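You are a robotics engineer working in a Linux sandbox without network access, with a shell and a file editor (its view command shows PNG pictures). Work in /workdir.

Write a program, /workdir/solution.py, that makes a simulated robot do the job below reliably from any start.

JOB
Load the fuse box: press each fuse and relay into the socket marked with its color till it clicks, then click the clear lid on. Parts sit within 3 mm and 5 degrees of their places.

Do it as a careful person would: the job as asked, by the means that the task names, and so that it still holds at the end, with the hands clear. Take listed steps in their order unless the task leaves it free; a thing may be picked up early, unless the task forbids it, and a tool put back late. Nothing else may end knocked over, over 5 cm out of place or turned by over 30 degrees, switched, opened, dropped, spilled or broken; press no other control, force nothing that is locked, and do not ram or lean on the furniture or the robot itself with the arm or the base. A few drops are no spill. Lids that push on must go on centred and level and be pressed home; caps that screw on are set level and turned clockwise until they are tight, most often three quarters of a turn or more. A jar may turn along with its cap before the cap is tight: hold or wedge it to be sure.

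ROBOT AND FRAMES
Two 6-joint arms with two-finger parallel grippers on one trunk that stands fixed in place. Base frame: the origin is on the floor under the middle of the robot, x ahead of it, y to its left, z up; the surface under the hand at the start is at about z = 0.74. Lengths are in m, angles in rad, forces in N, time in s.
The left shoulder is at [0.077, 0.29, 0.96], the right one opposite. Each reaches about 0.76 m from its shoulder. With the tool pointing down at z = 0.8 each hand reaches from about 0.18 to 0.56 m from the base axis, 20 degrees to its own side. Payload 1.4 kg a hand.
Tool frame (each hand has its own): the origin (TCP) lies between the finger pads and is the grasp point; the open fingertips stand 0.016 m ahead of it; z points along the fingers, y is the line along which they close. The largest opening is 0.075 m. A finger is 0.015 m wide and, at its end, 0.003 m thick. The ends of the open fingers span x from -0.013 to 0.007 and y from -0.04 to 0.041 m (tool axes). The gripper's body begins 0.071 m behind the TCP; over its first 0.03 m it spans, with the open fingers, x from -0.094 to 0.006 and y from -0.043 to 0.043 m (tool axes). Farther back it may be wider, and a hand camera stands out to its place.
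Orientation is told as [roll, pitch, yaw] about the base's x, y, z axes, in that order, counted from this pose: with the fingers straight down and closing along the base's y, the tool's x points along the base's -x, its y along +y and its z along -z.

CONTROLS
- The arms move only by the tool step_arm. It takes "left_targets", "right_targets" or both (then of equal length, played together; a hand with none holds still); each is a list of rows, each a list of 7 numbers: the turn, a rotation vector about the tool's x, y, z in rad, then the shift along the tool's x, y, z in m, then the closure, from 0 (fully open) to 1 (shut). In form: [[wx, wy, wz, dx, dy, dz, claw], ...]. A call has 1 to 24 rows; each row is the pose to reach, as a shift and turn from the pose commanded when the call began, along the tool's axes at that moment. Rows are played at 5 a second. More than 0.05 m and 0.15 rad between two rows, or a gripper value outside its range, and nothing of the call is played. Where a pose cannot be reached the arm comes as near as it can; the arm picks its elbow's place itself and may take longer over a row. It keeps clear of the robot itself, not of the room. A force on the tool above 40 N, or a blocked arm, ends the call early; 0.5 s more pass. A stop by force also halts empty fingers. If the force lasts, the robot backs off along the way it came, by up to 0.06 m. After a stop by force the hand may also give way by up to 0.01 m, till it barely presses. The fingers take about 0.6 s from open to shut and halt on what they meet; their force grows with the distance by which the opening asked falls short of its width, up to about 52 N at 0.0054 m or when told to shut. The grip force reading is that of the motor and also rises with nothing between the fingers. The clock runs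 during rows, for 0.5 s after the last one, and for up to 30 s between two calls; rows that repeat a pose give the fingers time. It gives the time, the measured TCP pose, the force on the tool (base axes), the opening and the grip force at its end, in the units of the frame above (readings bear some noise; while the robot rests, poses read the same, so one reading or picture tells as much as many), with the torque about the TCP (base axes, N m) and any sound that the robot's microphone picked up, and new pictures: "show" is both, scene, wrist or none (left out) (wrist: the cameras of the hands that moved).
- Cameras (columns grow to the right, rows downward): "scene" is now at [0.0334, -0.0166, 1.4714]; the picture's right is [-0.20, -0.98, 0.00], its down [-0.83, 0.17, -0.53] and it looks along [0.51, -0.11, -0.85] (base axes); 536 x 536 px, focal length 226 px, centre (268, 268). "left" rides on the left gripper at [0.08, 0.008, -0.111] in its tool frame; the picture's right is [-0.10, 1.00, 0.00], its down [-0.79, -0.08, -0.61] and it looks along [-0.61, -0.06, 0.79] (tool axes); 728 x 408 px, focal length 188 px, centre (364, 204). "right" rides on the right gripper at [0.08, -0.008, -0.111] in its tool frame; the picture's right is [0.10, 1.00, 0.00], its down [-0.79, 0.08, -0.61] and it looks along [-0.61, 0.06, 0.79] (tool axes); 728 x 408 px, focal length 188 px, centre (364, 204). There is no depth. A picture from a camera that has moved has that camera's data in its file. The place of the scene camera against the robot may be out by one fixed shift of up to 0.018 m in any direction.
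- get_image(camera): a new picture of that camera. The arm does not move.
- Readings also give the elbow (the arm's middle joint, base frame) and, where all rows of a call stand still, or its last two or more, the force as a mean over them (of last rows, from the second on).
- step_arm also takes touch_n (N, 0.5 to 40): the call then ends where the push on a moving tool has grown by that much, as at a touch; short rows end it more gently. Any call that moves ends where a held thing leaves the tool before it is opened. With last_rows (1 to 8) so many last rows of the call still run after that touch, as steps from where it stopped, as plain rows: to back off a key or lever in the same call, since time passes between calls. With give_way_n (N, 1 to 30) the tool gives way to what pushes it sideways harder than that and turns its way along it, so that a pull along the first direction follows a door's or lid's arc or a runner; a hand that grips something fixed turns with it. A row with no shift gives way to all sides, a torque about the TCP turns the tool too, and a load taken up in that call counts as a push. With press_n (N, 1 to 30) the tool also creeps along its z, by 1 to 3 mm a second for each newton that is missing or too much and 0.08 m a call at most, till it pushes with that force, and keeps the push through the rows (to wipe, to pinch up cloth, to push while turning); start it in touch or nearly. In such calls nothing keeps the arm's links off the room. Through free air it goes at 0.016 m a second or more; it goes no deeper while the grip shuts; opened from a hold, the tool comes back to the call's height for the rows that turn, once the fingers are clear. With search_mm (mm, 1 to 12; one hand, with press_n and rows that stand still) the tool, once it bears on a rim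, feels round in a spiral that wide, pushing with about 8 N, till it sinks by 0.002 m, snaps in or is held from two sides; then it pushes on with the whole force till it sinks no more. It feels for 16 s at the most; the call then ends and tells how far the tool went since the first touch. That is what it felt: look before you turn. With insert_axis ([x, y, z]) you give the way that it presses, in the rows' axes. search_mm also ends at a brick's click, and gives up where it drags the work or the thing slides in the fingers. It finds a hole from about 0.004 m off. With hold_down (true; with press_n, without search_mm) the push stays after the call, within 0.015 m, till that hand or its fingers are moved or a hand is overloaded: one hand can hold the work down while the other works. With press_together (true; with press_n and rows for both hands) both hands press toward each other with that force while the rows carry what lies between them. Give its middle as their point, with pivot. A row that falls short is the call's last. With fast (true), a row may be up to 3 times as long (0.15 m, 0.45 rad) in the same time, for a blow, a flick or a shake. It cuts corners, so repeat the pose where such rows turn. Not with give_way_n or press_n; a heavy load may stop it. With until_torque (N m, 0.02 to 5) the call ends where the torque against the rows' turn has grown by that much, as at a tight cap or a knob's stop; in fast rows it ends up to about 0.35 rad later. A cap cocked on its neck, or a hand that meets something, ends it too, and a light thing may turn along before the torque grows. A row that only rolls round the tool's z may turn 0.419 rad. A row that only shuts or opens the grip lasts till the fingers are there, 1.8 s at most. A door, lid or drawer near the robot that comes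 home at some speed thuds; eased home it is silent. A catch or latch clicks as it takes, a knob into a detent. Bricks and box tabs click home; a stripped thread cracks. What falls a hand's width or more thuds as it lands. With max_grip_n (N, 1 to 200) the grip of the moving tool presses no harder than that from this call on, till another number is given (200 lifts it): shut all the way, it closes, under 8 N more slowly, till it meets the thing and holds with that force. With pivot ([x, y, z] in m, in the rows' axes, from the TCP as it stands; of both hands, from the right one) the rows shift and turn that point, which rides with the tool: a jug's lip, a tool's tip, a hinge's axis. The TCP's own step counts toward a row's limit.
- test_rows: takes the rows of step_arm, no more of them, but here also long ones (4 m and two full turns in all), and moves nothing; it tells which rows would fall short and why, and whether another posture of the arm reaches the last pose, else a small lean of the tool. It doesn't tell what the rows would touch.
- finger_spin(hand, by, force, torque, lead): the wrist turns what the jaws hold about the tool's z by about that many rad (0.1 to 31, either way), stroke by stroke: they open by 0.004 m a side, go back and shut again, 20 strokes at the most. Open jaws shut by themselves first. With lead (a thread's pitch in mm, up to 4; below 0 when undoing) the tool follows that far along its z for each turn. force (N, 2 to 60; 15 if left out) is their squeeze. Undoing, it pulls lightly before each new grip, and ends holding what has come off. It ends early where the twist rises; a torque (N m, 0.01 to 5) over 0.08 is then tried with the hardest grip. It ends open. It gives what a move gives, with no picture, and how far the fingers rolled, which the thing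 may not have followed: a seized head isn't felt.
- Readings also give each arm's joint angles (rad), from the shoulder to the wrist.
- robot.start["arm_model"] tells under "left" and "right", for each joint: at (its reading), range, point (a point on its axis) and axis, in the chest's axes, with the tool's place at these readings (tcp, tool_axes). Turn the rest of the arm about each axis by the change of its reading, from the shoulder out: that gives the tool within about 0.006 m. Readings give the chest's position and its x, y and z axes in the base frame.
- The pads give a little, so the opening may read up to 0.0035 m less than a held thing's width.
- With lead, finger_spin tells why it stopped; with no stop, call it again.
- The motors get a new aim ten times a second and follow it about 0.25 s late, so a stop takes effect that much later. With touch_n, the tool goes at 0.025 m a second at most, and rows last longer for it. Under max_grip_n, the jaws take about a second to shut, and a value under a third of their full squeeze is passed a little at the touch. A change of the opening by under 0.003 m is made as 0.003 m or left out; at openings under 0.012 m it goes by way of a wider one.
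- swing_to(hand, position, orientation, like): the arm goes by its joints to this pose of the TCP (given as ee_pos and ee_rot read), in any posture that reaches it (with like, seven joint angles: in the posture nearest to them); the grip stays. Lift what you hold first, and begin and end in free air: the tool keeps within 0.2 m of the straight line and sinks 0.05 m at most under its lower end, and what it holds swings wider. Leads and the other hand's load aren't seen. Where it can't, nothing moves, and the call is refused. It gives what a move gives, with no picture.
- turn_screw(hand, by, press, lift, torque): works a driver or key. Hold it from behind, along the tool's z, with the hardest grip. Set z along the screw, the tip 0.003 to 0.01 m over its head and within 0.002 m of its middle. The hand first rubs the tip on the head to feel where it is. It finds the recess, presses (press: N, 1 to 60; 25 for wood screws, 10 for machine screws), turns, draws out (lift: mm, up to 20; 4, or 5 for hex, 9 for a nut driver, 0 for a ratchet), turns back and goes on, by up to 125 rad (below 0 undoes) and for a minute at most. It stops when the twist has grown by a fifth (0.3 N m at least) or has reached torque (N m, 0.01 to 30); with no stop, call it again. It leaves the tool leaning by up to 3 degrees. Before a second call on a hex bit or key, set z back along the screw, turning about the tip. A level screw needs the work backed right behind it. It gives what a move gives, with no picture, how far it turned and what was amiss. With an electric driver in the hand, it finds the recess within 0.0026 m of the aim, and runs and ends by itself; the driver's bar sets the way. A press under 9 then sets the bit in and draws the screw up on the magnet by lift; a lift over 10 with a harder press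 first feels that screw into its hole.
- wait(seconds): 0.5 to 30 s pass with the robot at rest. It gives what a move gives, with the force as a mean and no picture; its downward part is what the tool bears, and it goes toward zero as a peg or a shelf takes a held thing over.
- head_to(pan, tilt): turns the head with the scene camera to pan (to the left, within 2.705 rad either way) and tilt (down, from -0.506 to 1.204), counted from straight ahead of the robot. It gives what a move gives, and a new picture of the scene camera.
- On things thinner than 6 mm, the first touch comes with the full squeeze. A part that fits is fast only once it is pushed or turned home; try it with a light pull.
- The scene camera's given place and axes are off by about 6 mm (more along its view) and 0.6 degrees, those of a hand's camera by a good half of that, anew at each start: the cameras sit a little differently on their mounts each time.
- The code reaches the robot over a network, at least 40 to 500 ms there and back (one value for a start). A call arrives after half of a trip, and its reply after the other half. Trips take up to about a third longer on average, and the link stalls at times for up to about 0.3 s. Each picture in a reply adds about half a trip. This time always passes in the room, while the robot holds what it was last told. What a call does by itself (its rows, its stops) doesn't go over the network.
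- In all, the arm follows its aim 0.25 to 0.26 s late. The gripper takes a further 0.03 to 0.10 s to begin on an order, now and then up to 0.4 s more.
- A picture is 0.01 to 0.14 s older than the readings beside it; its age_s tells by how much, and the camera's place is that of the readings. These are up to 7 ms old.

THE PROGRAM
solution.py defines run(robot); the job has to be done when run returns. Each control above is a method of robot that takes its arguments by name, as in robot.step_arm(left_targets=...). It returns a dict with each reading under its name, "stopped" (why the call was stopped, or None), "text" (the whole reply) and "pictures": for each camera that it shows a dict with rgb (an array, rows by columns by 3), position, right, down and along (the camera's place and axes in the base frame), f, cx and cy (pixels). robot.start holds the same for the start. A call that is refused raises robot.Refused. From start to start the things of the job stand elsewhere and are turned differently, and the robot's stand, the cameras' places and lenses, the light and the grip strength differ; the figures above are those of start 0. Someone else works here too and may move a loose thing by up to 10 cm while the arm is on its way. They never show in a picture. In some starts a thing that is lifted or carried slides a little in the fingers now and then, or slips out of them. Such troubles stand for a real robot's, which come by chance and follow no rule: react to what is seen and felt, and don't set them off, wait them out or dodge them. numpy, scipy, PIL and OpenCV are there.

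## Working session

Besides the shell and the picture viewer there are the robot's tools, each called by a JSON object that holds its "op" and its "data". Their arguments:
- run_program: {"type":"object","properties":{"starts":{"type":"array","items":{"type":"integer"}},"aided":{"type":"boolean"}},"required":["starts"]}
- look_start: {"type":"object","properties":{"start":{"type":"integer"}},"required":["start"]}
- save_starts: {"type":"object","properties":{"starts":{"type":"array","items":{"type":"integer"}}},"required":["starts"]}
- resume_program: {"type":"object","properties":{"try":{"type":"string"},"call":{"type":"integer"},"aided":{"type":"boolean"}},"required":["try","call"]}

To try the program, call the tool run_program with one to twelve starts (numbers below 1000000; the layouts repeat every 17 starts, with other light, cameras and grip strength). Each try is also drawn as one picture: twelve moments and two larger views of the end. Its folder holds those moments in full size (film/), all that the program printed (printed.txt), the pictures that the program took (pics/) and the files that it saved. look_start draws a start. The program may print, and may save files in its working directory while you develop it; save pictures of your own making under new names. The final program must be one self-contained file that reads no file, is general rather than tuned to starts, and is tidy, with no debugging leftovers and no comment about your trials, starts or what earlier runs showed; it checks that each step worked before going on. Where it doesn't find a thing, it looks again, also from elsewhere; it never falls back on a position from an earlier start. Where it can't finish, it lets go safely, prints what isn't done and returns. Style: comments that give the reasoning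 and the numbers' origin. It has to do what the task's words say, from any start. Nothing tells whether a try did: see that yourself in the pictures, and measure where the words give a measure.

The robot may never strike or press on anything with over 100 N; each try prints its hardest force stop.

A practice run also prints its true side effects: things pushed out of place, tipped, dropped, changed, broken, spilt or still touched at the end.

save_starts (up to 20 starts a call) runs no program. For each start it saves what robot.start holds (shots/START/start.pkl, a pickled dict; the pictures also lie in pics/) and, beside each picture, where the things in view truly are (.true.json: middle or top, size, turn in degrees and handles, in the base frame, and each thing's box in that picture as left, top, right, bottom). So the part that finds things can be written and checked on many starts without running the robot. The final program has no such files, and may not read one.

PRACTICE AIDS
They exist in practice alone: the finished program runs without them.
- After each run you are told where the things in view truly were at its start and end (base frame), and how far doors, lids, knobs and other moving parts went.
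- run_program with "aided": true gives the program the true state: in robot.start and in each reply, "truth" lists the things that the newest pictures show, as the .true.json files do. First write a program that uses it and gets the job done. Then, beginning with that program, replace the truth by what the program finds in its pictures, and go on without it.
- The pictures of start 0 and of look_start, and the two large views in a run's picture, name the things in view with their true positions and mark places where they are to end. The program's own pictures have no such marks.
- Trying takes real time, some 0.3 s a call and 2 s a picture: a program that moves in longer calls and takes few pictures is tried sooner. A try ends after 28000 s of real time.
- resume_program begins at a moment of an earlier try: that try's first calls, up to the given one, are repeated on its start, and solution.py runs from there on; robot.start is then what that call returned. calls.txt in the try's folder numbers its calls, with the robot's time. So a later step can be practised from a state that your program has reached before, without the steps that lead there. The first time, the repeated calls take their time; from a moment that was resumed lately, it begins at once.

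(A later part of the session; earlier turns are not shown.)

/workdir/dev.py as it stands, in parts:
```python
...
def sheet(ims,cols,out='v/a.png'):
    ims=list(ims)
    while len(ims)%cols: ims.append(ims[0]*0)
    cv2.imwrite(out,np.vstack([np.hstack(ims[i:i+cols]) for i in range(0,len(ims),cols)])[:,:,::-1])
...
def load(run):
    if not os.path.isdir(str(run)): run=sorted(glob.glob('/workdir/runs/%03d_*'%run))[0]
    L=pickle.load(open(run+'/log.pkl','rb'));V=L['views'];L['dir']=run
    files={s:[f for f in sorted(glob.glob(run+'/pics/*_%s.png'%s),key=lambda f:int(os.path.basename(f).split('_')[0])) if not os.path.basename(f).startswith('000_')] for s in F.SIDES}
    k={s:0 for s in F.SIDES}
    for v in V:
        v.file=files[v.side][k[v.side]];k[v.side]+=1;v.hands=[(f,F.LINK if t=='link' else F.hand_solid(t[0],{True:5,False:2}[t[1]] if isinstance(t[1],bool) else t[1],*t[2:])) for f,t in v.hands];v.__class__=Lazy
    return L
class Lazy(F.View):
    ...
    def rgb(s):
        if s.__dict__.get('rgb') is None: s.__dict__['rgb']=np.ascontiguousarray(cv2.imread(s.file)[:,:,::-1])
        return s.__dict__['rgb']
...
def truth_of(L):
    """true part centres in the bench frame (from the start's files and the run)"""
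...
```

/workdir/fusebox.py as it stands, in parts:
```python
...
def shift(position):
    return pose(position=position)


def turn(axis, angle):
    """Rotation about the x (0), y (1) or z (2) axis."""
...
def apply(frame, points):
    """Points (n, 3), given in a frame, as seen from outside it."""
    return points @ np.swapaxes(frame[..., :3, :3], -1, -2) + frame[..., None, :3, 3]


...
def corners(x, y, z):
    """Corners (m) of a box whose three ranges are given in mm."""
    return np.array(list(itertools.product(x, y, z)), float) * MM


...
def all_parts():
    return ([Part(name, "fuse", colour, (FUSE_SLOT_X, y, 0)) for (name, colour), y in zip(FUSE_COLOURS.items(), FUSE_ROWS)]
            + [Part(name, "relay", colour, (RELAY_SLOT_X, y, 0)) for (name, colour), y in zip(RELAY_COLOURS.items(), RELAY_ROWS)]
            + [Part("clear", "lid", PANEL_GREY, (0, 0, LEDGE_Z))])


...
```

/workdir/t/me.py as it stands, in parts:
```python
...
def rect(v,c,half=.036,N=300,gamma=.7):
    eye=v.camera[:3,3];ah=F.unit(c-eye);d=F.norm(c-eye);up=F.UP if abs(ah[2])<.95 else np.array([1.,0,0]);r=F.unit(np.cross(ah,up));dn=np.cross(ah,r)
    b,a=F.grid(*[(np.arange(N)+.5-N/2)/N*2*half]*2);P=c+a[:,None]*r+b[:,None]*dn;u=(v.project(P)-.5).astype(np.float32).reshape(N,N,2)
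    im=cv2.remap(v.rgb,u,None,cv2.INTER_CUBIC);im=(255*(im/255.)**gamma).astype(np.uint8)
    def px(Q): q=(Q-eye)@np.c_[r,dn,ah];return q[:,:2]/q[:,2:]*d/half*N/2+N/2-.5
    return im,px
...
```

```bash
cd /workdir; for s in 1 8; do echo == $s; cut -c1-190 runs/018_start$s/printed.txt | grep -v '^\.\.\.'; done
```

```text
== 1
[44 92] survey []
[48 114] INSPECT pump relay v17-18 q0.74 at[  9. 393. -39.] e[-1.   1.8  2.1] tilt 93/90
[48 114]  pick left w28 s8 m3.1 y[ 1. -0.  0.] z[-0.  -0.8  0.6] p[  0.   4. -15.] ()
[55 130]  picked w26.9 at[  6. 393.  -7.] e[0.6 2.8 5.4] tilt 93/91
[60 138]   measure#0 d [ 0.6 -1.2  0.1] [-1.9 -1.   3.3] at[-73. 210.  83.] e[ 0.4 -1.1  1.2] tilt 62/60 0.64 0.95
[60 138]   reorient [0 1 0 0 0 1] [[-58, 12], [82, 70], [-105, -32]]
[67 158]  passed w26.9 [-4.  0. 18.] [ 0.2 -0.  -1. ] at[-73. 210.  83.] e[ 1.  -1.5  1.4] tilt 62/60
[73 175]   measure#1 d [ 0.6 -2.8  1.1] [ 1.5 -0.5  1.6] at[ 28. -70.  30.] e[ 1.  -0.9  0.2] tilt 2/2 0.78 0.97
[76 178]   measure#2 d [-0.3  0.6  0.9] [ 0.   0.3 -0.6] at[ 30. -70.  24.] e[ 0.9 -0.6  0.8] tilt 1/4 0.77 0.97
[81 186]    push 2 at[ 33. -70.  17.] e[ 0.6  0.1 -0.3] tilt 0/3 [-4.2 -1.5  5.7]
[86 190]   measure#3 d [-0.2  0.7  0.9] [-0.6  0.1  0.8] at[ 30. -70.  21.] e[ 0.8 -0.5 -0.2] tilt 1/4 0.75 0.98
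[91 198]    push 2 at[ 29. -71.  17.] e[ 1.2 -0.2 -0.8] tilt 0/3 [3.3 0.4 7.1]
[95 201]   measure#4 d [ 0.4 -0.7  0.2] [ 0.6 -0.4 -0.4] at[ 31. -72.  23.] e[ 0.1 -0.6 -0.4] tilt 1/3 0.76 0.96
[100 210]    push 2 at[ 32. -70.  17.] e[ 0.3  0.1 -0.3] tilt 0/3 [2.1 0.2 6.5]
[104 212]   measure#5 d [ 0.4 -2.  -0.2] [ 0.3  0.1 -0.3] at[ 31. -70.  24.] e[-0.  -1.2  0.1] tilt 2/4 0.76 0.98
[108 219]    push 2 at[ 34. -70.  17.] e[ 0.6  0.4 -0.4] tilt 0/5 [2.8 0.9 7. ]
[112 222]   measure#6 d [-0.2  1.6  0.8] [-0.5  0.1  0.2] at[ 32. -70.  22.] e[ 0.9 -0.9  0.8] tilt 2/6 0.74 0.97
[117 230]    push 2 at[ 29. -71.  17.] e[ 0.1 -1.  -0.8] tilt 0/4 [-0.7  0.5  5.6]
the pump relay does not find its socket
[127 254]  laid at[-211.  379.  -41.] e[-3.5 13.   0. ] tilt 90/90
[134 271] INSPECT pump relay v34-36 q0.66 at[-208.  367.  -41.] e[-0.1  1.1  0. ] tilt 90/90
[134 271]  pick left w28 s8 m3.4 y[-0.  1. -0.] z[1. 0. 0.] p[-3. -0. -0.] (20,)
[143 289]  picked w27.7 at[-207.  368.   -7.] e[1.9 1.2 0.5] tilt 90/90
[147 295]  laid at[-198.  342.  -41.] e[1.2 1.3 0. ] tilt 90/90
[152 306] INSPECT pump relay v38-39 q0.80 at[-199.  342.  -41.] e[-0.   1.2 -0. ] tilt 90/90
[152 306]  pick left w28 s8 m3.0 y[-0. -1.  0.] z[-0.6  0.   0.8] p[  3.  -0. -13.] ()
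[162 326]  picked w26.9 at[-199.  342.   -7.] e[1.1 0.7 0.4] tilt 90/90
[167 334]   measure#7 d [-0.3 -0.6 -0.1] [-1.9 -1.3  1.6] at[-74. 222.  40.] e[ 0.1 -1.8  0.8] tilt 67/67 0.63 0.91
[167 334]   reorient [1 0 0 0 0 1] [[86, 18], [-31, -57], [-112, -69]]
[172 343]  passed w26.9 [ 0.  2. 17.] [-0.  -0.3 -0.9] at[-73. 222.  40.] e[-0.2 -2.5  0.8] tilt 67/67
[177 358]   measure#8 d [ 0.5 -2.   0.5] [0.7 0.1 2.6] at[ 32. -69.  30.] e[ 1.1 -0.6 -0.4] tilt 2/1 0.85 0.73
[181 362]   measure#9 d [ 0.  -1.   0.2] [ 0.1 -0.1  0. ] at[ 31. -70.  23.] e[ 1.1 -0.1 -0.2] tilt 1/2 0.84 0.75
[186 370]    push 2 at[ 29. -70.  17.] e[ 0.7 -1.  -2.1] tilt 1/3 [-0.2 -0.3  6.2]
[190 373]   measure#10 d [-0.1  1.6  0.3] [ 0.  -0.4  0.4] at[ 32. -70.  22.] e[ 2.2 -1.  -1. ] tilt 2/3 0.84 0.78
[195 381]    push 2 at[ 32. -69.  14.] e[ 1.2 -0.1 -1.7] tilt 0/1 [ 0.6 -0.1  6.2]
[198 385] ! None ['heard: snap']
[198 385]    push 16 at[ 31. -70.   4.] e[ 0.5 -0.8 -3.9] tilt 0/1 [-1.6 -0.1 14.9]
[201 386]   measure#11 d [-0.5 -1.6  0.5] [ 0.6 -0.3  1.1] at[ 33. -70.   6.] e[ 1.9 -0.1 -2.4] tilt 2/1 0.84 0.71
[203 391]  SEATED pump relay at[ 32. -70.   7.] e[ 0.8 -0.1 -1. ] tilt 0/1
[209 407] INSPECT fan relay v51-52 q0.46 at[123. 109. -26.] e[0.6 0.6 0. ] tilt 90/90
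[209 407]  pick right w37 s8 m2.8 y[ 0. -0. -1.] z[ 0.5 -0.8  0. ] p[-3.  5. -6.] (20,)
[217 423]  picked w36.7 at[120. 108.  -0.] e[ 2.8 -0.3  0.7] tilt 90/90
[221 432]  laid at[-157.  432.  -41.] e[1.5 1.9 0. ] tilt 90/90
[226 446] INSPECT fan relay v54-55 q0.74 at[-158.  431.  -40.] e[0.6 0.8 0.6] tilt 92/90
[226 446]  pick left w28 s8 m3.0 y[ 1. -0.  0.] z[-0.  -0.8  0.6] p[  0.   6. -17.] ()
[235 462]  picked w26.9 at[-160.  430.   -7.] e[2.1 1.3 0.3] tilt 92/90
[240 470]   measure#12 d [-0.5 -2.6  1.1] [-1.1  0.  -1.6] at[-156.  172.   87.] e[ 1.3 -0.3  0.4] tilt 72/73 0.75 0.32
[240 470]   reorient [1 0 0 0 0 1] [[71, -28], [-45, -96], [-109, -20]]
[245 479]  passed w27.3 [-7. -0. 15.] [ 0.5  0.  -0.9] at[-156.  171.   87.] e[1.  0.2 0.1] tilt 72/73
[251 494]   measure#13 d [-0.5  1.4 -0.2] [ 0.7 -0.2  1.3] at[30. -1. 29.] e[ 1.3 -0.7 -1.1] tilt 2/2 0.81 0.95
[254 497]   measure#14 d [-0.5  0.4  0.6] [ 0.1  0.2 -0.1] at[30. -1. 21.] e[ 0.8 -0.3 -1.1] tilt 1/1 0.86 0.98
[258 504]    push 2 at[31.  0. 14.] e[ 0.3  0.1 -1.8] tilt 0/1 [ 0.5 -1.1  5.4]
[261 508] ! None ['heard: snap']
[261 508]    push 16 at[28. -1.  2.] e[-3.  -0.8 -6.1] tilt 1/1 [-3.1 -0.4 18.3]
[264 509]   measure#15 d [ 0.3 -0.4 -0. ] [ 0.1 -0.5  0.2] at[32. -1.  6.] e[ 1.  -0.7 -2. ] tilt 1/1 0.83 0.95
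[266 513]  SEATED fan relay at[32. -0.  7.] e[ 0.8 -0.1 -1. ] tilt 0/1
[272 528] INSPECT horn relay v65-66 q0.57 at[166. 272. -26.] e[1.5 2.3 0. ] tilt 90/90
[272 528]  pick left w28 s8 m2.6 y[-1.  0.  0.] z[0.  0.6 0.8] p[ -0.  -5. -20.] ()
[281 545]  picked w26.9 at[164. 275.   6.] e[ 2.3  3.7 -1.3] tilt 90/91
[286 554]   measure#16 d [-0.2  0.1  0.4] [-3.2  0.3 -0.9] at[-157.  166.   73.] e[ 0.5 -0.  -0. ] tilt 58/58 0.00 0.71
[286 554]   reorient [1 0 0 0 0 1] [[99, 20], [-47, -37], [-109, -91]]
[292 565]  passed w26.9 [-1.  0. 16.] [-0.2 -0.  -1. ] at[-157.  167.   74.] e[ 0.6 -0.4  0.6] tilt 58/58
[298 580]   measure#17 d [0.  3.3 0.5] [-0.1 -0.4  0.3] at[30. 71. 33.] e[ 0.6 -1.2 -0.3] tilt 3/2 0.76 0.92
[302 585]   measure#18 d [ 0.4 -1.4  0.3] [ 0.4 -0.1  0.2] at[30. 69. 17.] e[ 0.5 -0.6 -0.6] tilt 1/1 0.76 0.92
[307 593]    push 2 at[32. 70. 15.] e[ 0.2  0.1 -0.8] tilt 0/1 [4.  1.2 3. ]
[310 597] ! None ['heard: snap']
[310 597]    push 16 at[30. 70.  4.] e[-0.9  0.1 -3.9] tilt 0/1 [ 2.7  1.7 15. ]
[313 598]   measure#19 d [ 0.8  0.3 -0. ] [-0.7 -0.1  0.8] at[33. 69.  7.] e[ 1.7 -0.9 -1.4] tilt 1/1 0.80 0.94
[315 603]  SEATED horn relay at[32. 70.  7.] e[ 0.8 -0.1 -1. ] tilt 0/0
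== 8
[44 111] survey []
[48 134] INSPECT pump relay v16-17 q0.42 at[ 76. 389. -35.] e[0.6 1.7 1.8] tilt 180/180
[48 134]  pick left w28 s8 m3.2 y[ 1. -0.  0.] z[0.  0.5 0.9] p[ -0.  -4. -14.] ()
[56 153]  picked w27.0 at[ 74. 389.  -7.] e[2.4 2.2 1.2] tilt 179/179
[62 166]   measure#0 d [-0.3  4.7  0.1] [ 2.4  0.5 -0.3] at[-168.  231.  120.] e[ 0.1 -0.5 -0.3] tilt 69/74 0.78 0.77
[62 166]   reorient [1 0 0 0 0 1] [[104, 277], [-24, 51], [23, -184]]
[70 181]  passed w27.8 [ 2.  0. 15.] [-0.2 -0.  -1. ] at[-168.  231.  119.] e[-0.4 -1.  -0.9] tilt 69/74
[76 200]   measure#1 d [-0.4 -2.7  0.7] [-0.3 -0.2  0.2] at[ 31. -70.  32.] e[ 1.4 -0.9 -0.3] tilt 2/4 0.82 0.95
[79 204]   measure#2 d [-0.3 -1.3  0.7] [ 0.8 -0.1 -0.9] at[ 29. -72.  24.] e[ 0.4 -1.5  0.2] tilt 1/4 0.83 0.94
[82 210]    push 2 at[ 32. -70.  18.] e[ 0.9 -2.2 -0.9] tilt 0/5 [2.7 0.5 8.2]
[87 214]   measure#3 d [-0.4 -0.5  0.7] [-0.7  0.4  1. ] at[ 30. -69.  19.] e[ 1.1 -0.6 -1. ] tilt 0/6 0.77 0.94
[89 220]    push 2 at[ 31. -70.  17.] e[ 1.  -0.2 -0.4] tilt 0/5 [2.  0.2 6.5]
[93 222]   measure#4 d [0.1 1.3 0.1] [ 0.5 -0.3  0. ] at[ 32. -70.  23.] e[ 1.1 -1.2 -0.4] tilt 1/5 0.78 0.94
[98 232]    push 2 at[ 32. -71.  16.] e[ 0.7 -0.8 -1.3] tilt 0/4 [6.  1.2 4. ]
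[102 235]   measure#5 d [ 0.3 -0.  -0.2] [ 0.4 -0.2 -0.4] at[ 31. -72.  23.] e[ 0.4 -0.7 -0.1] tilt 0/4 0.76 0.98
[107 244]    push 2 at[ 33. -71.  16.] e[ 0.2 -0.9 -1.3] tilt 0/4 [3.9 0.3 6.6]
[111 247]   measure#6 d [ 0.2 -1.   0.6] [-0.5  0.1  0.2] at[ 33. -71.  23.] e[ 0.9 -1.7 -0.7] tilt 1/4 0.78 0.96
[114 253]    push 2 at[ 32. -70.  19.] e[ 1.3 -1.9 -0.5] tilt 0/5 [6.4 0.7 4.5]
the pump relay does not find its socket
[124 282]  laid at[-215.  388.  -41.] e[-2.4 20.6  0. ] tilt 90/90
[131 302] INSPECT pump relay v33-35 q0.38 at[-212.  369.  -41.] e[1.3 1.6 0. ] tilt 90/90
[131 302]  pick left w28 s8 m3.1 y[-0. -1.  0.] z[-0.9  0.   0.5] p[  8.  -0. -11.] ()
[140 324]  picked w27.0 at[-214.  367.   -6.] e[0.1 2.1 0. ] tilt 90/90
[146 337]   measure#7 d [-0.7 -2.9 -0.2] [-1.7 -0.8  0.5] at[-79. 156.  38.] e[0.  0.2 0.8] tilt 68/71 0.69 0.84
[146 337]   reorient [1 0 0 0 0 1] [[44, 54], [-53, 43], [-99, -125]]
[152 348]  passed w27.3 [ 0. -7. 16.] [-0.   0.2 -1. ] at[-79. 155.  36.] e[-0.3  0.2 -0.8] tilt 68/71
[158 365]   measure#8 d [ 0.1 -0.9 -0.8] [ 1.5  0.3 -0.2] at[ 31. -73.  32.] e[ 0.8 -1.1  0.3] tilt 1/3 0.90 0.76
[161 369]   measure#9 d [ 0.4  0.1 -0.2] [-0.1  0.1  0.1] at[ 30. -69.  21.] e[ 0.5 -1.1  0.3] tilt 0/3 0.87 0.78
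[166 378]    push 2 at[ 36. -70.  17.] e[ 0.5 -0.8 -0.6] tilt 1/3 [3.  0.7 6. ]
[170 381]   measure#10 d [ 0.5 -1.1 -0.5] [0.1 0.1 0.3] at[ 32. -71.  21.] e[ 0.2 -0.9 -0.9] tilt 1/2 0.86 0.76
[172 387]    push 2 at[ 30. -72.  16.] e[ 0.9 -2.8 -1.3] tilt 0/2 [-3.2 -0.4  4.2]
[176 389]   measure#11 d [ 0.5  0.8 -0.1] [-0.2 -0.4 -0. ] at[ 34. -70.  24.] e[ 0.9 -1.1 -0.7] tilt 1/3 0.87 0.73
[180 397]    push 2 at[ 32. -71.  16.] e[ 0.9 -1.  -1.1] tilt 0/1 [ 1.6 -0.6  6.9]
[184 400]   measure#12 d [0.1 1.2 0.3] [ 0.1  0.4 -0.2] at[ 30. -70.  24.] e[ 0.2 -1.3 -0.2] tilt 1/1 0.87 0.78
[189 410]    push 2 at[ 32. -71.  15.] e[ 0.3 -1.  -1.9] tilt 0/1 [ 0.3 -1.3  6.2]
[193 415] ! None ['heard: snap']
[193 415]    push 21 at[ 32. -71.   4.] e[ 0.6 -0.8 -3.1] tilt 0/0 [-3.7 -1.2 21.2]
[196 417]   measure#13 d [-0.  -1.3  0.1] [0.2 0.4 1.3] at[ 32. -71.   6.] e[ 0.6 -0.9 -1.2] tilt 1/0 0.90 0.80
[198 423]  SEATED pump relay at[ 32. -70.   7.] e[ 0.9 -0.2  0. ] tilt 0/0
[206 444] INSPECT fan relay v51-53 q0.52 at[ 151. -103.  -26.] e[ 0.9 -0.  -0. ] tilt 90/90
[206 444]  pick right w37 s8 m2.7 y[ 0.  0. -1.] z[ 0.5 -0.8 -0. ] p[-7.  5. -6.] (20,)
[214 460]  picked w36.5 at[ 147. -102.    1.] e[ 1.8 -1.3  0.5] tilt 91/91
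[218 471]  laid at[-189.  275.  -41.] e[1.4 0.3 0. ] tilt 90/90
[223 484] INSPECT fan relay v55-56 q0.45 at[-189.  275.  -41.] e[1.1 0.5 0. ] tilt 90/90
[223 484]  pick left w28 s8 m3.4 y[ 1. -0.  0.] z[-0. -1.  0.] p[ 0.  3. -3.] (20,)
[230 500]  picked w27.5 at[-190.  277.   -8.] e[-0.6  0.6  0.1] tilt 90/90
[234 507]  laid at[-205.  271.  -41.] e[ 1.6 -0.4 -0. ] tilt 90/90
[238 515] INSPECT fan relay v58-59 q0.76 at[-205.  271.  -42.] e[ 2.   0.1 -1.2] tilt 85/90
[238 515]  pick left w28 s8 m2.8 y[ 1. -0.  0.] z[-0. -1.  0.] p[ 0. 22. -0.] ()
[245 528]  picked w27.0 at[-207.  271.   -8.] e[-0.5  0.3 -1.2] tilt 86/90
[250 538]   measure#14 d [-0.1  2.6  0.2] [-1.2 -0.1  0.5] at[-135.  194.  111.] e[ 0.9 -1.  -0.3] tilt 54/56 0.76 0.00
[250 538]   reorient [1 0 0 0 0 1] [[132, 233], [-81, 59], [-50, -59]]
[256 549]  passed w27.0 [ 0. -9.  9.] [-0.   0.2 -1. ] at[-136.  194.  110.] e[ 0.9 -1.3  0.5] tilt 54/56
no clear path for the left arm
[266 584]  laid at[-212.  380.  -41.] e[-1.3 -1.6  0. ] tilt 90/90
[271 598] INSPECT fan relay v63-64 q0.61 at[-211.  383.  -41.] e[ 0.4  1.  -0. ] tilt 90/90
[271 598]  pick left w28 s8 m3.2 y[ 1. -0.  0.] z[0.  0.9 0.5] p[ -0.  -7. -11.] ()
[281 618]  picked w27.0 at[-214.  384.   -6.] e[1.  0.9 0.4] tilt 90/90
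[286 626]   measure#15 d [-1.   5.5 -0.1] [0.7 0.6 0.6] at[-178.  248.   66.] e[ 0.6 -0.5  0.5] tilt 65/70 1.00 0.00
[286 626]   reorient [1 0 0 0 0 1] [[95, 234], [-29, 100], [0, -112]]
[293 640]  passed w27.8 [ 2. -0. 14.] [-0.2  0.  -1. ] at[-179.  247.   65.] e[-0.  -1.2  0.8] tilt 65/69
[298 655]   measure#16 d [-0.7 -0.8  0.3] [ 0.2 -0.1  0.7] at[31.  0. 31.] e[ 1.1 -0.9 -0.1] tilt 1/4 0.69 0.98
[301 658]   measure#17 d [-0.2 -0.3  0.3] [ 0.3 -0.  -0.4] at[31. -1. 24.] e[ 0.7 -1.  -0. ] tilt 0/4 0.68 0.98
[305 666]    push 2 at[31. -1. 18.] e[ 0.3 -2.5 -0.9] tilt 0/3 [2.5 0.  5.2]
[310 671]   measure#18 d [-0.5  0.2  0.3] [-0.1 -0.2  0.1] at[30. -0. 21.] e[ 0.3 -1.1  0.2] tilt 1/4 0.71 0.95
[314 678]    push 2 at[31. -2. 14.] e[ 0.  -1.7 -0.8] tilt 0/3 [-1.  -0.1  4.4]
[317 683] ! None ['heard: snap']
[317 683]    push 16 at[31. -1.  5.] e[-0.3 -0.7 -3.2] tilt 1/2 [-5.4 -1.8 17.1]
[320 684]   measure#19 d [-0.1 -1.3 -0.1] [-0.7 -0.3  0.4] at[33. -1.  7.] e[ 1.8 -1.4 -0.9] tilt 1/2 0.70 0.94
[322 689]  SEATED fan relay at[32. -0.  7.] e[ 0.9 -0.1 -1. ] tilt 0/2
[327 701] INSPECT horn relay v76-77 q0.82 at[ 37. 385. -41.] e[1.1 3.  0.3] tilt 93/90
[327 701]  pick left w28 s8 m3.1 y[0. 1. 0.] z[-1.   0.  -0.2] p[  7.   0. -11.] ()
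[334 714]  picked w27.0 at[ 35. 385. -12.] e[ 3.4  2.  -0.8] tilt 93/90
[339 724]   measure#20 d [-1.1  3.5 -0.3] [ 2.7 -0.3 -3.2] at[-95. 243.  48.] e[ 0.8 -0.5  0.8] tilt 51/52 0.94 0.00
[339 724]   reorient [1 0 0 0 0 1] [[183, -28], [-128, -46], [0, -230]]
[345 735]  passed w27.0 [-4.  0. 16.] [ 0.3 -0.  -0.9] at[-96. 244.  48.] e[ 0.5 -0.2  1.1] tilt 51/52
[350 748]   measure#21 d [-0.  -2.   0.4] [ 1.5 -0.5  0.8] at[30. 68. 30.] e[ 1.1 -0.2 -0.9] tilt 2/1 0.80 0.97
[353 751]   measure#22 d [ 0.1 -1.1 -0. ] [-0.1 -0.2 -0.2] at[30. 69. 23.] e[ 1.3 -0.8 -0.8] tilt 1/2 0.81 0.96
[358 760]    push 2 at[32. 70. 14.] e[ 0.3 -0.4 -0.7] tilt 0/2 [1.5 0.4 4.3]
[361 764] ! None ['heard: snap']
[361 764]    push 16 at[31. 69.  4.] e[-0.6 -0.8 -3.6] tilt 0/2 [-2.1 -0.5 16.2]
[364 765]   measure#23 d [ 0.1  1.4 -0.3] [-0.8 -0.1  0.7] at[34. 69.  7.] e[ 1.6 -0.7 -1.1] tilt 1/2 0.82 0.95
[366 771]  SEATED horn relay at[32. 70.  7.] e[-0.1 -0.1 -1. ] tilt 0/2
```

```bash
cd /workdir; cat t/me.py t/mev.py dev.py py build.sh; for s in 4 5; do echo == $s; cut -c1-150 runs/018_start$s/printed.txt | grep -v '^\.\.\.' | grep -E 'push 2|SEATED|^[a-z]|INSPECT'; done
```

```text
# show measure events: run dir, event numbers
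from dev import *
def rect(v,c,half=.036,N=300,gamma=.7):
    eye=v.camera[:3,3];ah=F.unit(c-eye);d=F.norm(c-eye);up=F.UP if abs(ah[2])<.95 else np.array([1.,0,0]);r=F.unit(np.cross(ah,up));dn=np.cross(ah,r)
    b,a=F.grid(*[(np.arange(N)+.5-N/2)/N*2*half]*2);P=c+a[:,None]*r+b[:,None]*dn;u=(v.project(P)-.5).astype(np.float32).reshape(N,N,2)
    im=cv2.remap(v.rgb,u,None,cv2.INTER_CUBIC);im=(255*(im/255.)**gamma).astype(np.uint8)
    def px(Q): q=(Q-eye)@np.c_[r,dn,ah];return q[:,:2]/q[:,2:]*d/half*N/2+N/2-.5
    return im,px
def ov(v,at,p,lines=True,**k):
    im,px=rect(v,F.apply(at,np.array([[0,0,-.005]]))[0],**k)
    if lines:
      for b,col in [(p.body.box,(255,255,255))]+[(q,(255,255,0)) for q in p.pins]:
        cv2.polylines(im,[cv2.convexHull((16*px(F.apply(at,b))).astype(np.int32))],True,col,1,cv2.LINE_AA,4)
    return im
if __name__=='__main__':
    P={p.name:p for p in F.all_parts()};ims=[]
    for k in sys.argv[1:]:
        if '_' in k: L=load(glob.glob('runs/%s'%k)[0]);V=L['views'];continue
        e=L['events'][int(k)];p=P[e['name']]
        for i in e['views']:
            ims+=[ov(V[i],e['tool']@e['after'],p,lines=l) for l in(False,True)];cv2.putText(ims[-2],'#%s %s'%(k,V[i].side),(2,14),0,.5,(255,255,0),1)
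    sheet(ims,4)
# re-run in-hand fits on logged events
from me import *
import time
P={p.name:p for p in F.all_parts()};ims=[];E=[]
for r in sys.argv[1:]:
  for d in sorted(glob.glob('runs/'+r)):
    L=load(d);V=L['views']
    for k,e in enumerate(L['events']):
        if e['kind']!='measure' or e['true'] is None or P[e['name']].kind=='lid': continue
        if '017' in d and ((d.endswith('start1') and k in(8,9,10,11)) or (d.endswith('start7') and k>9)): continue
        p=P[e['name']];vs=[V[i] for i in e['views']];p.pose=e['before'];t=e['true']
        things=[(np.eye(4),F.FIXTURES)]+[(a,P[n].solid) for n,a in vs[0].parts.items() if n!=p.name and a is not None]
        t0=time.time();at,seen=F.fit_held(p,e['tool'],vs,things,e['doubt']);at=e['tool']@at
        def er(at): return np.r_[(F.apply(at,np.array([[0,0,-p.pin_length/2e3]]))[0]-t['c'])*1e3,np.degrees(np.arccos(min(1,at[2,2])))-t['tilt']]
        a,b=er(e['tool']@e['after']),er(at);E.append((p.kind,t['tilt']<25,a,b))
        if F.norm(b[:3])>1.8 or abs(b[3])>3:
            print(d[5:],k,p.name,'old',a,'new',b,'%.1fs'%(time.time()-t0))
            ims+=[ov(v,at,p,N=200) for v in vs];cv2.putText(ims[-2],'%s #%d'%(d[5:],k),(2,14),0,.4,(255,255,0),1)
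np.set_printoptions(precision=2)
for kind in('fuse','relay'):
  for up in (True,False):
    X=np.array([np.r_[a,b] for k,u,a,b in E if k==kind and u==up])
    if len(X): print(kind,'socket' if up else 'pass',len(X),'mean',X.mean(0),'sd',X.std(0))
if ims: sheet(ims[:30],6)
import sys;sys.path.insert(0,'/workdir')
import fusebox as F,numpy as np,cv2,pickle
np.set_printoptions(precision=1,suppress=True,linewidth=200)
def crop(v,centre,half,s,marks=(),gain=1,text=None):
    """upright crop round pixel centre; marks = [(pixels,colour)]"""
    hx,hy=(half,half) if np.isscalar(half) else half
    c=np.array(centre,float);A=np.array([[-s,0,(c[0]-.5+hx)*s-.5],[0,-s,(c[1]-.5+hy)*s-.5]])
    im=cv2.warpAffine(np.clip(v.rgb*float(gain),0,255).astype(np.uint8),A,(int(2*hx*s),int(2*hy*s)),flags=cv2.INTER_CUBIC)
    for u,col in marks:
        for p in np.reshape(u,(-1,2)):
            q=((c+[hx,hy]-p)*s-.5)
            if abs(q).max()<1e4: cv2.circle(im,tuple((q*16).round().astype(int).tolist()),12,col,-1,cv2.LINE_AA,4)
    if text: cv2.putText(im,text,(2,12),cv2.FONT_HERSHEY_SIMPLEX,.4,(0,0,0),3);cv2.putText(im,text,(2,12),cv2.FONT_HERSHEY_SIMPLEX,.4,(255,255,0),1)
    return im
def sheet(ims,cols,out='v/a.png'):
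    ims=list(ims)
    while len(ims)%cols: ims.append(ims[0]*0)
    cv2.imwrite(out,np.vstack([np.hstack(ims[i:i+cols]) for i in range(0,len(ims),cols)])[:,:,::-1])
import glob,os
def load(run):
    if not os.path.isdir(str(run)): run=sorted(glob.glob('/workdir/runs/%03d_*'%run))[0]
    L=pickle.load(open(run+'/log.pkl','rb'));V=L['views'];L['dir']=run
    files={s:[f for f in sorted(glob.glob(run+'/pics/*_%s.png'%s),key=lambda f:int(os.path.basename(f).split('_')[0])) if not os.path.basename(f).startswith('000_')] for s in F.SIDES}
    k={s:0 for s in F.SIDES}
    for v in V:
        v.file=files[v.side][k[v.side]];k[v.side]+=1;v.hands=[(f,F.LINK if t=='link' else F.hand_solid(t[0],{True:5,False:2}[t[1]] if isinstance(t[1],bool) else t[1],*t[2:])) for f,t in v.hands];v.__class__=Lazy
    return L
class Lazy(F.View):
    @property
    def rgb(s):
        if s.__dict__.get('rgb') is None: s.__dict__['rgb']=np.ascontiguousarray(cv2.imread(s.file)[:,:,::-1])
        return s.__dict__['rgb']
import json
def truth_of(L):
    """true part centres in the bench frame (from the start's files and the run)"""
    n=int(L['dir'].split('start')[-1])%17;T={}
    for f in glob.glob('/workdir/shots/%d/pics/*.true.json'%n):
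        for x in json.load(open(f))['things']: T[x['name']]=x
    T.update(L.get('truth') or {})
    o=np.array(T['black fuse panel']['centre'])+[0,0,.02];out={}
    for k,x in T.items(): out[k.replace('maxi ','')]=dict(x,c=np.array(x['centre'])-o)
    out['clear lid']=out.get('fuse box lid');return out
SURVEYS=sorted(glob.glob('/workdir/runs/01[45]_start*'),key=lambda d:int(d.split('start')[-1]))
#!/bin/bash
cd /workdir; PYTHONPATH=/workdir:$PYTHONPATH OPENBLAS_NUM_THREADS=1 exec python3 "$@"
#!/bin/bash
cd /workdir; python3 - <<'P'
import glob
open('fusebox.py','w').write('\n\n'.join(open(f).read().strip('\n')+'\n' for f in sorted(glob.glob('src/*.py'))))
P
python3 -c "import fusebox"
== 4
[51 144] INSPECT pump relay v15-18 q0.30 at[147. 265. -26.] e[2.3 0.3 0. ] tilt 90/90
[69 182] INSPECT pump relay v20-22 q0.47 at[-200.  146.  -41.] e[-0.8 -1.2  0. ] tilt 90/90
[104 251]    push 2 at[ 30. -70.  14.] e[-0.5  0.3 -1.7] tilt 0/2 [-0.1  0.3  4. ]
[112 262]  SEATED pump relay at[ 32. -70.   7.] e[ 0.6 -0.1 -1. ] tilt 0/2
[118 278] INSPECT horn relay v32-33 q0.46 at[250. 303. -35.] e[1.9 1.5 1.8] tilt 180/180
[136 320] INSPECT horn relay v35-36 q0.70 at[-214.  332.  -41.] e[1.4 0.5 0. ] tilt 90/90
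[169 391]    push 2 at[31. 69. 14.] e[-0.9 -0.6 -0.3] tilt 0/2 [-0.7 -0.3  4.6]
[177 402]  SEATED horn relay at[32. 70.  7.] e[-0.4 -0.2 -1. ] tilt 0/2
== 5
[45 128] INSPECT pump relay v15-16 q0.67 at[ 43. 379. -39.] e[0.4 0.2 1.7] tilt 91/90
[79 202]    push 2 at[ 31. -71.  15.] e[-0.3 -0.6 -0.9] tilt 0/3 [ 0.  -0.1  4.8]
[87 214]  SEATED pump relay at[ 31. -70.   7.] e[-0.5 -0.2 -1. ] tilt 0/2
[93 229] INSPECT horn relay v26-27 q0.50 at[238. 259. -35.] e[0.3 1.4 1.8] tilt 180/180
[106 255] INSPECT horn relay v29-31 q0.71 at[215. 288. -41.] e[0.9 1.5 0. ] tilt 90/90
[140 330]    push 2 at[31. 69. 14.] e[ 1.2 -0.2 -2.1] tilt 0/3 [ 1.4 -0.2  5. ]
[148 341]  SEATED horn relay at[32. 70.  7.] e[ 0.6  0.8 -1. ] tilt 0/3
```

```bash
cd /workdir; ./py t/me.py '018_start1' 2 4 6 9; ./py - <<'E'
import pickle
L=pickle.load(open('/workdir/runs/018_start1/log.pkl','rb'))
for k,v in L['truth'].items(): print(k,v)
E
```

```text
yellow maxi fuse {'name': 'yellow maxi fuse', 'centre': [0.515, 0.045, 0.774], 'size': [0.009, 0.029, 0.034], 'yaw': -90.0, 'tilt': 0, 'foot_top_z': [0.757, 0.791], 'n': 315}
green maxi fuse {'name': 'green maxi fuse', 'centre': [0.386, -0.205, 0.752], 'size': [0.009, 0.029, 0.034], 'yaw': 180.0, 'tilt': 117, 'foot_top_z': [0.74, 0.763], 'n': 315}
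orange maxi fuse {'name': 'orange maxi fuse', 'centre': [0.515, -0.029, 0.774], 'size': [0.009, 0.029, 0.034], 'yaw': -90.0, 'tilt': 0, 'foot_top_z': [0.757, 0.791], 'n': 315}
red maxi fuse {'name': 'red maxi fuse', 'centre': [0.38, -0.087, 0.751], 'size': [0.009, 0.029, 0.034], 'yaw': 150.0, 'tilt': 115, 'foot_top_z': [0.74, 0.762], 'n': 315}
blue maxi fuse {'name': 'blue maxi fuse', 'centre': [0.381, -0.143, 0.752], 'size': [0.009, 0.029, 0.034], 'yaw': 180.0, 'tilt': 90, 'foot_top_z': [0.74, 0.763], 'n': 315}
brown maxi fuse {'name': 'brown maxi fuse', 'centre': [0.515, 0.008, 0.774], 'size': [0.009, 0.029, 0.034], 'yaw': -90.0, 'tilt': 0, 'foot_top_z': [0.757, 0.791], 'n': 315}
white maxi fuse {'name': 'white maxi fuse', 'centre': [0.366, -0.032, 0.744], 'size': [0.009, 0.029, 0.034], 'yaw': -168.0, 'tilt': 90, 'foot_top_z': [0.74, 0.749], 'n': 315}
purple maxi fuse {'name': 'purple maxi fuse', 'centre': [0.673, 0.152, 0.744], 'size': [0.009, 0.029, 0.034], 'yaw': 96.0, 'tilt': 90, 'foot_top_z': [0.74, 0.749], 'n': 315}
horn relay {'name': 'horn relay', 'centre': [0.536, -0.16, 0.803], 'size': [0.028, 0.028, 0.037], 'yaw': 90.0, 'tilt': 0, 'foot_top_z': [0.784, 0.821], 'n': 315}
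fan relay {'name': 'fan relay', 'centre': [0.536, -0.23, 0.803], 'size': [0.028, 0.028, 0.037], 'yaw': 90.0, 'tilt': 1, 'foot_top_z': [0.784, 0.821], 'n': 315}
pump relay {'name': 'pump relay', 'centre': [0.536, -0.3, 0.803], 'size': [0.028, 0.028, 0.037], 'yaw': 90.0, 'tilt': 1, 'foot_top_z': [0.784, 0.822], 'n': 315}
fuse box lid {'name': 'fuse box lid', 'centre': [0.581, -0.548, 0.786], 'size': [0.242, 0.118, 0.062], 'yaw': 117.0, 'tilt': 0, 'foot_top_z': [0.755, 0.817], 'n': 315}
black fuse panel {'name': 'black fuse panel', 'centre': [0.505, -0.23, 0.775], 'size': [0.28, 0.132, 0.04], 'yaw': -90.0, 'tilt': 0, 'foot_top_z': [0.755, 0.795], 'n': 315}
fuse box parts board {'name': 'fuse box parts board', 'centre': [0.545, -0.23, 0.754], 'size': [0.68, 0.3, 0.029], 'yaw': -90.0, 'tilt': 0, 'foot_top_z': [0.74, 0.769], 'n': 315}
mailer leaflet {'name': 'mailer leaflet', 'centre': [0.617, 0.66, 0.913], 'size': [0.42, 0.193, 0.265], 'yaw': -90.0, 'tilt': 0, 'foot_top_z': [0.78, 1.045], 'n': 46}
fuse box leaflet {'name': 'fuse box leaflet', 'centre': [0.81, -0.23, 0.873], 'size': [0.42, 0.193, 0.265], 'yaw': -90.0, 'tilt': 0, 'foot_top_z': [0.74, 1.005], 'n': 315}
```

View /workdir/v/a.png

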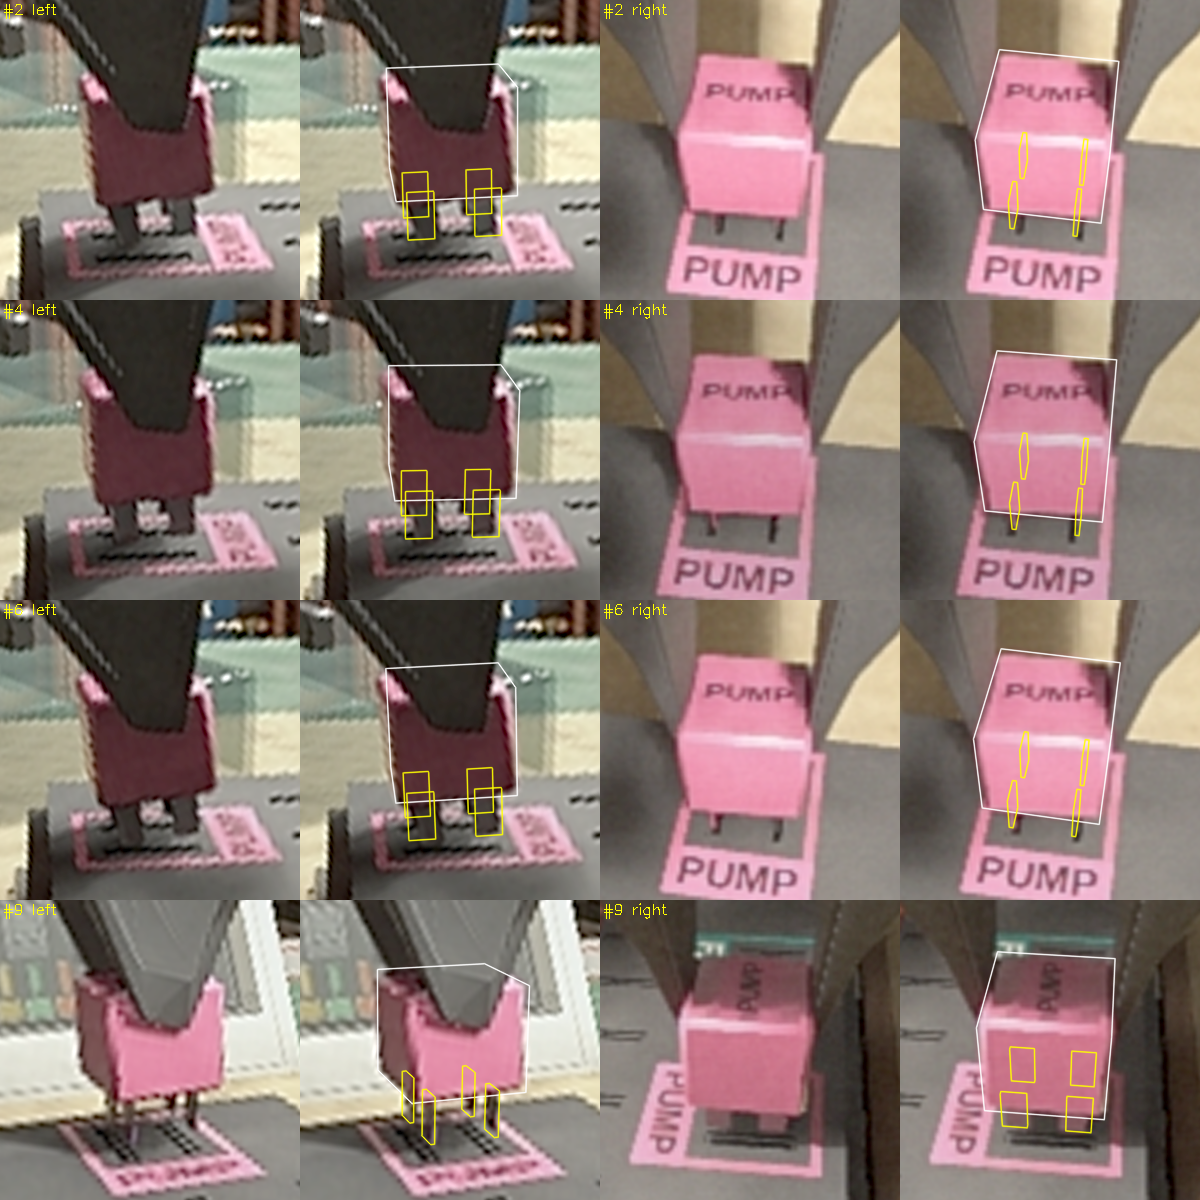

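```bash
cd /workdir; cat > t/lidv.py <<'E'
from dev import *
from t.me import rect
import sys
ims=[]
for d in sorted(glob.glob('runs/016_start*')):
    L=load(d);T=truth_of(L);t=T['clear lid'];idx=L['rig']['close'].get('clear')
    print(d,t['c'],t['yaw'],t['tilt'],idx)
    for i in idx[:2]:
        v=L['views'][i];ims.append(cv2.resize(v.rgb[::-1,::-1],None,fx=.8,fy=.8,interpolation=cv2.INTER_AREA))
sheet(ims[:9],3)
E
./py t/lidv.py
```

```text
runs/016_start17 [ 0.  -0.3 -0. ] 109.0 0 [40, 41, 42]
runs/016_start19 [ 0.  -0.4 -0. ] -114.0 6 [50, 51, 52]
runs/016_start21 [ 0.  -0.3 -0. ] 54.0 0 [44, 45, 46]
runs/016_start25 [-0.  -0.3 -0. ] 155.0 9 [45, 46, 47]
runs/016_start30 [ 0.  -0.3 -0. ] -2.0 0 [47, 48, 49]
runs/016_start33 [ 0.  -0.4 -0. ] -68.0 6 [39, 40, 41]
```

View /workdir/v/a.png

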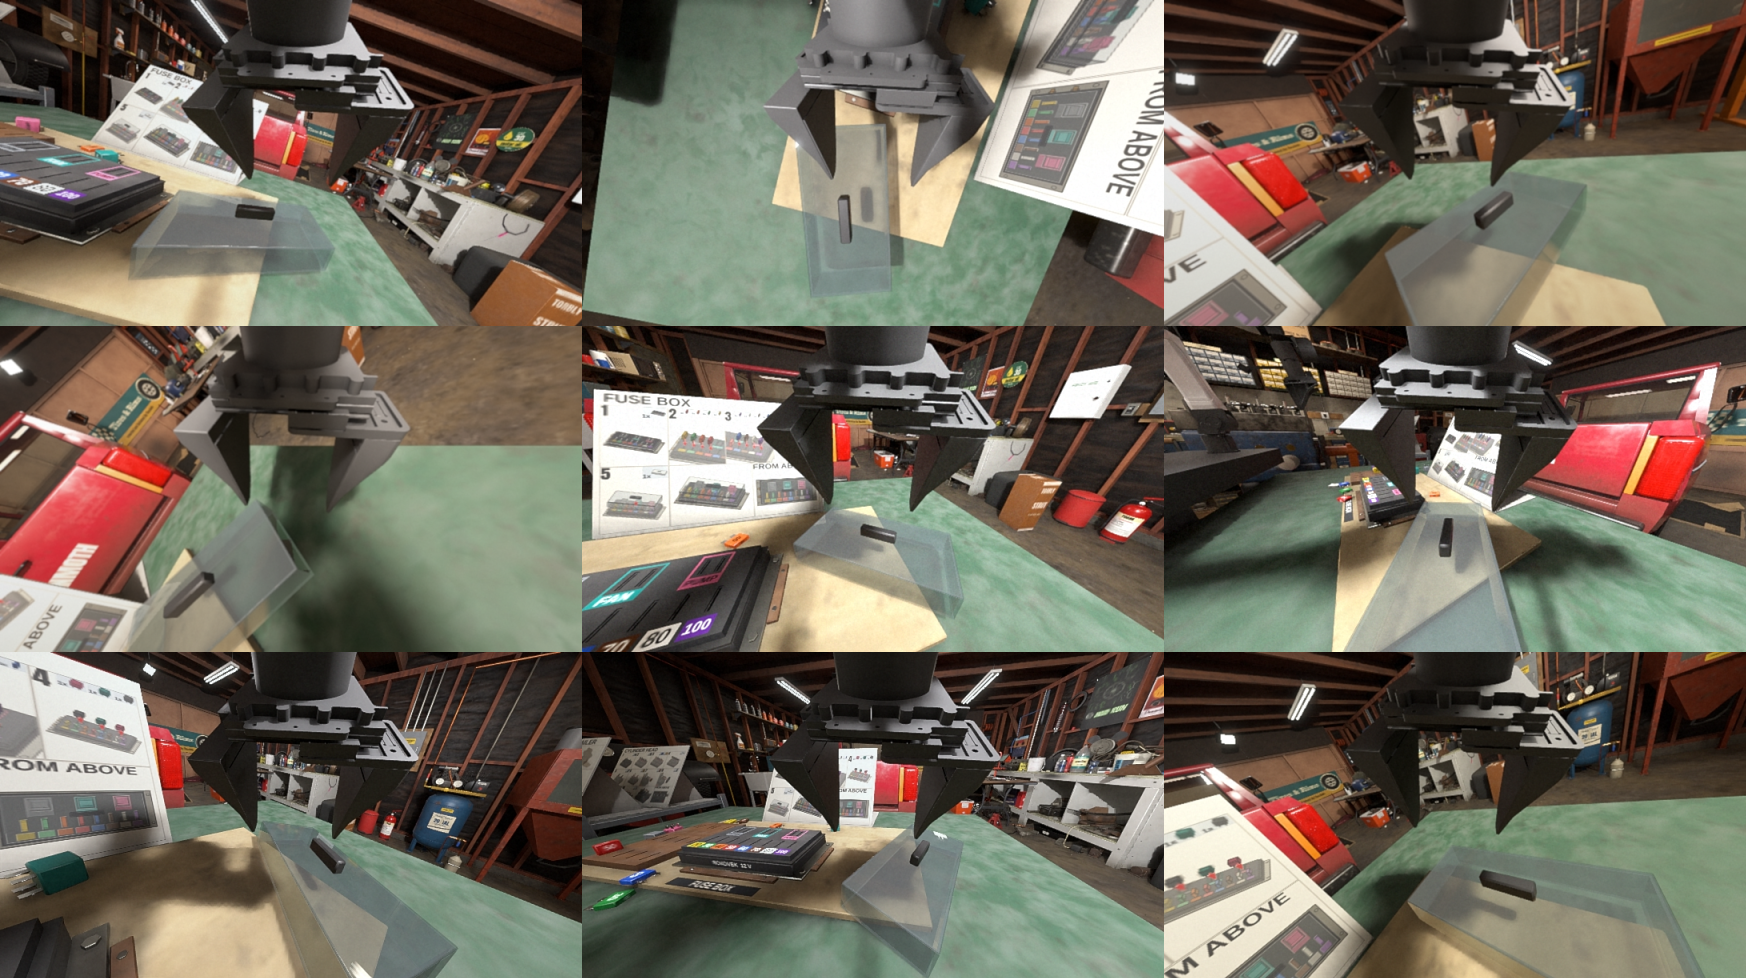

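```bash
cd /workdir; cat > t/lidv.py <<'E'
from dev import *
from t.me import rect
import sys,itertools
def wire(im,px,at,box,col):
    P=px(F.apply(at,box))
    for i,j in itertools.combinations(range(8),2):
        if bin(i^j).count('1')==1: cv2.line(im,tuple((P[i]*16).astype(int).tolist()),tuple((P[j]*16).astype(int).tolist()),col,1,cv2.LINE_AA,4)
if __name__=='__main__':
  ims=[];lid=F.all_parts()[-1]
  for d,ii in (('runs/016_start17',(40,41)),('runs/016_start30',(47,48))):
    L=load(d);T=truth_of(L);t=T['clear lid']
    at=F.shift(t['c']-[0,0,.006])@F.turn(2,np.radians(t['yaw']-90));print(t)
    for i in ii:
        v=L['views'][i]
        im,px=rect(v,at[:3,3],.15,500);im2=im.copy();wire(im2,px,at,lid.body.box,(255,255,0));ims+=[im,im2]
        im,px=rect(v,at[:3,3]+[0,0,.03],.04,500);wire(im,px,at,F.corners(*F.HANDLE),(255,255,0));ims+=[im]
  sheet(ims[:9],3)
E
./py t/lidv.py
```

```text
{'name': 'fuse box lid', 'centre': [0.516, -0.486, 0.786], 'size': [0.242, 0.118, 0.062], 'yaw': 109.0, 'tilt': 0, 'foot_top_z': [0.755, 0.817], 'c': array([ 0. , -0.3, -0. ])}
{'name': 'fuse box lid', 'centre': [0.523, -0.492, 0.786], 'size': [0.242, 0.118, 0.062], 'yaw': -2.0, 'tilt': 0, 'foot_top_z': [0.755, 0.817], 'c': array([ 0. , -0.3, -0. ])}
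```

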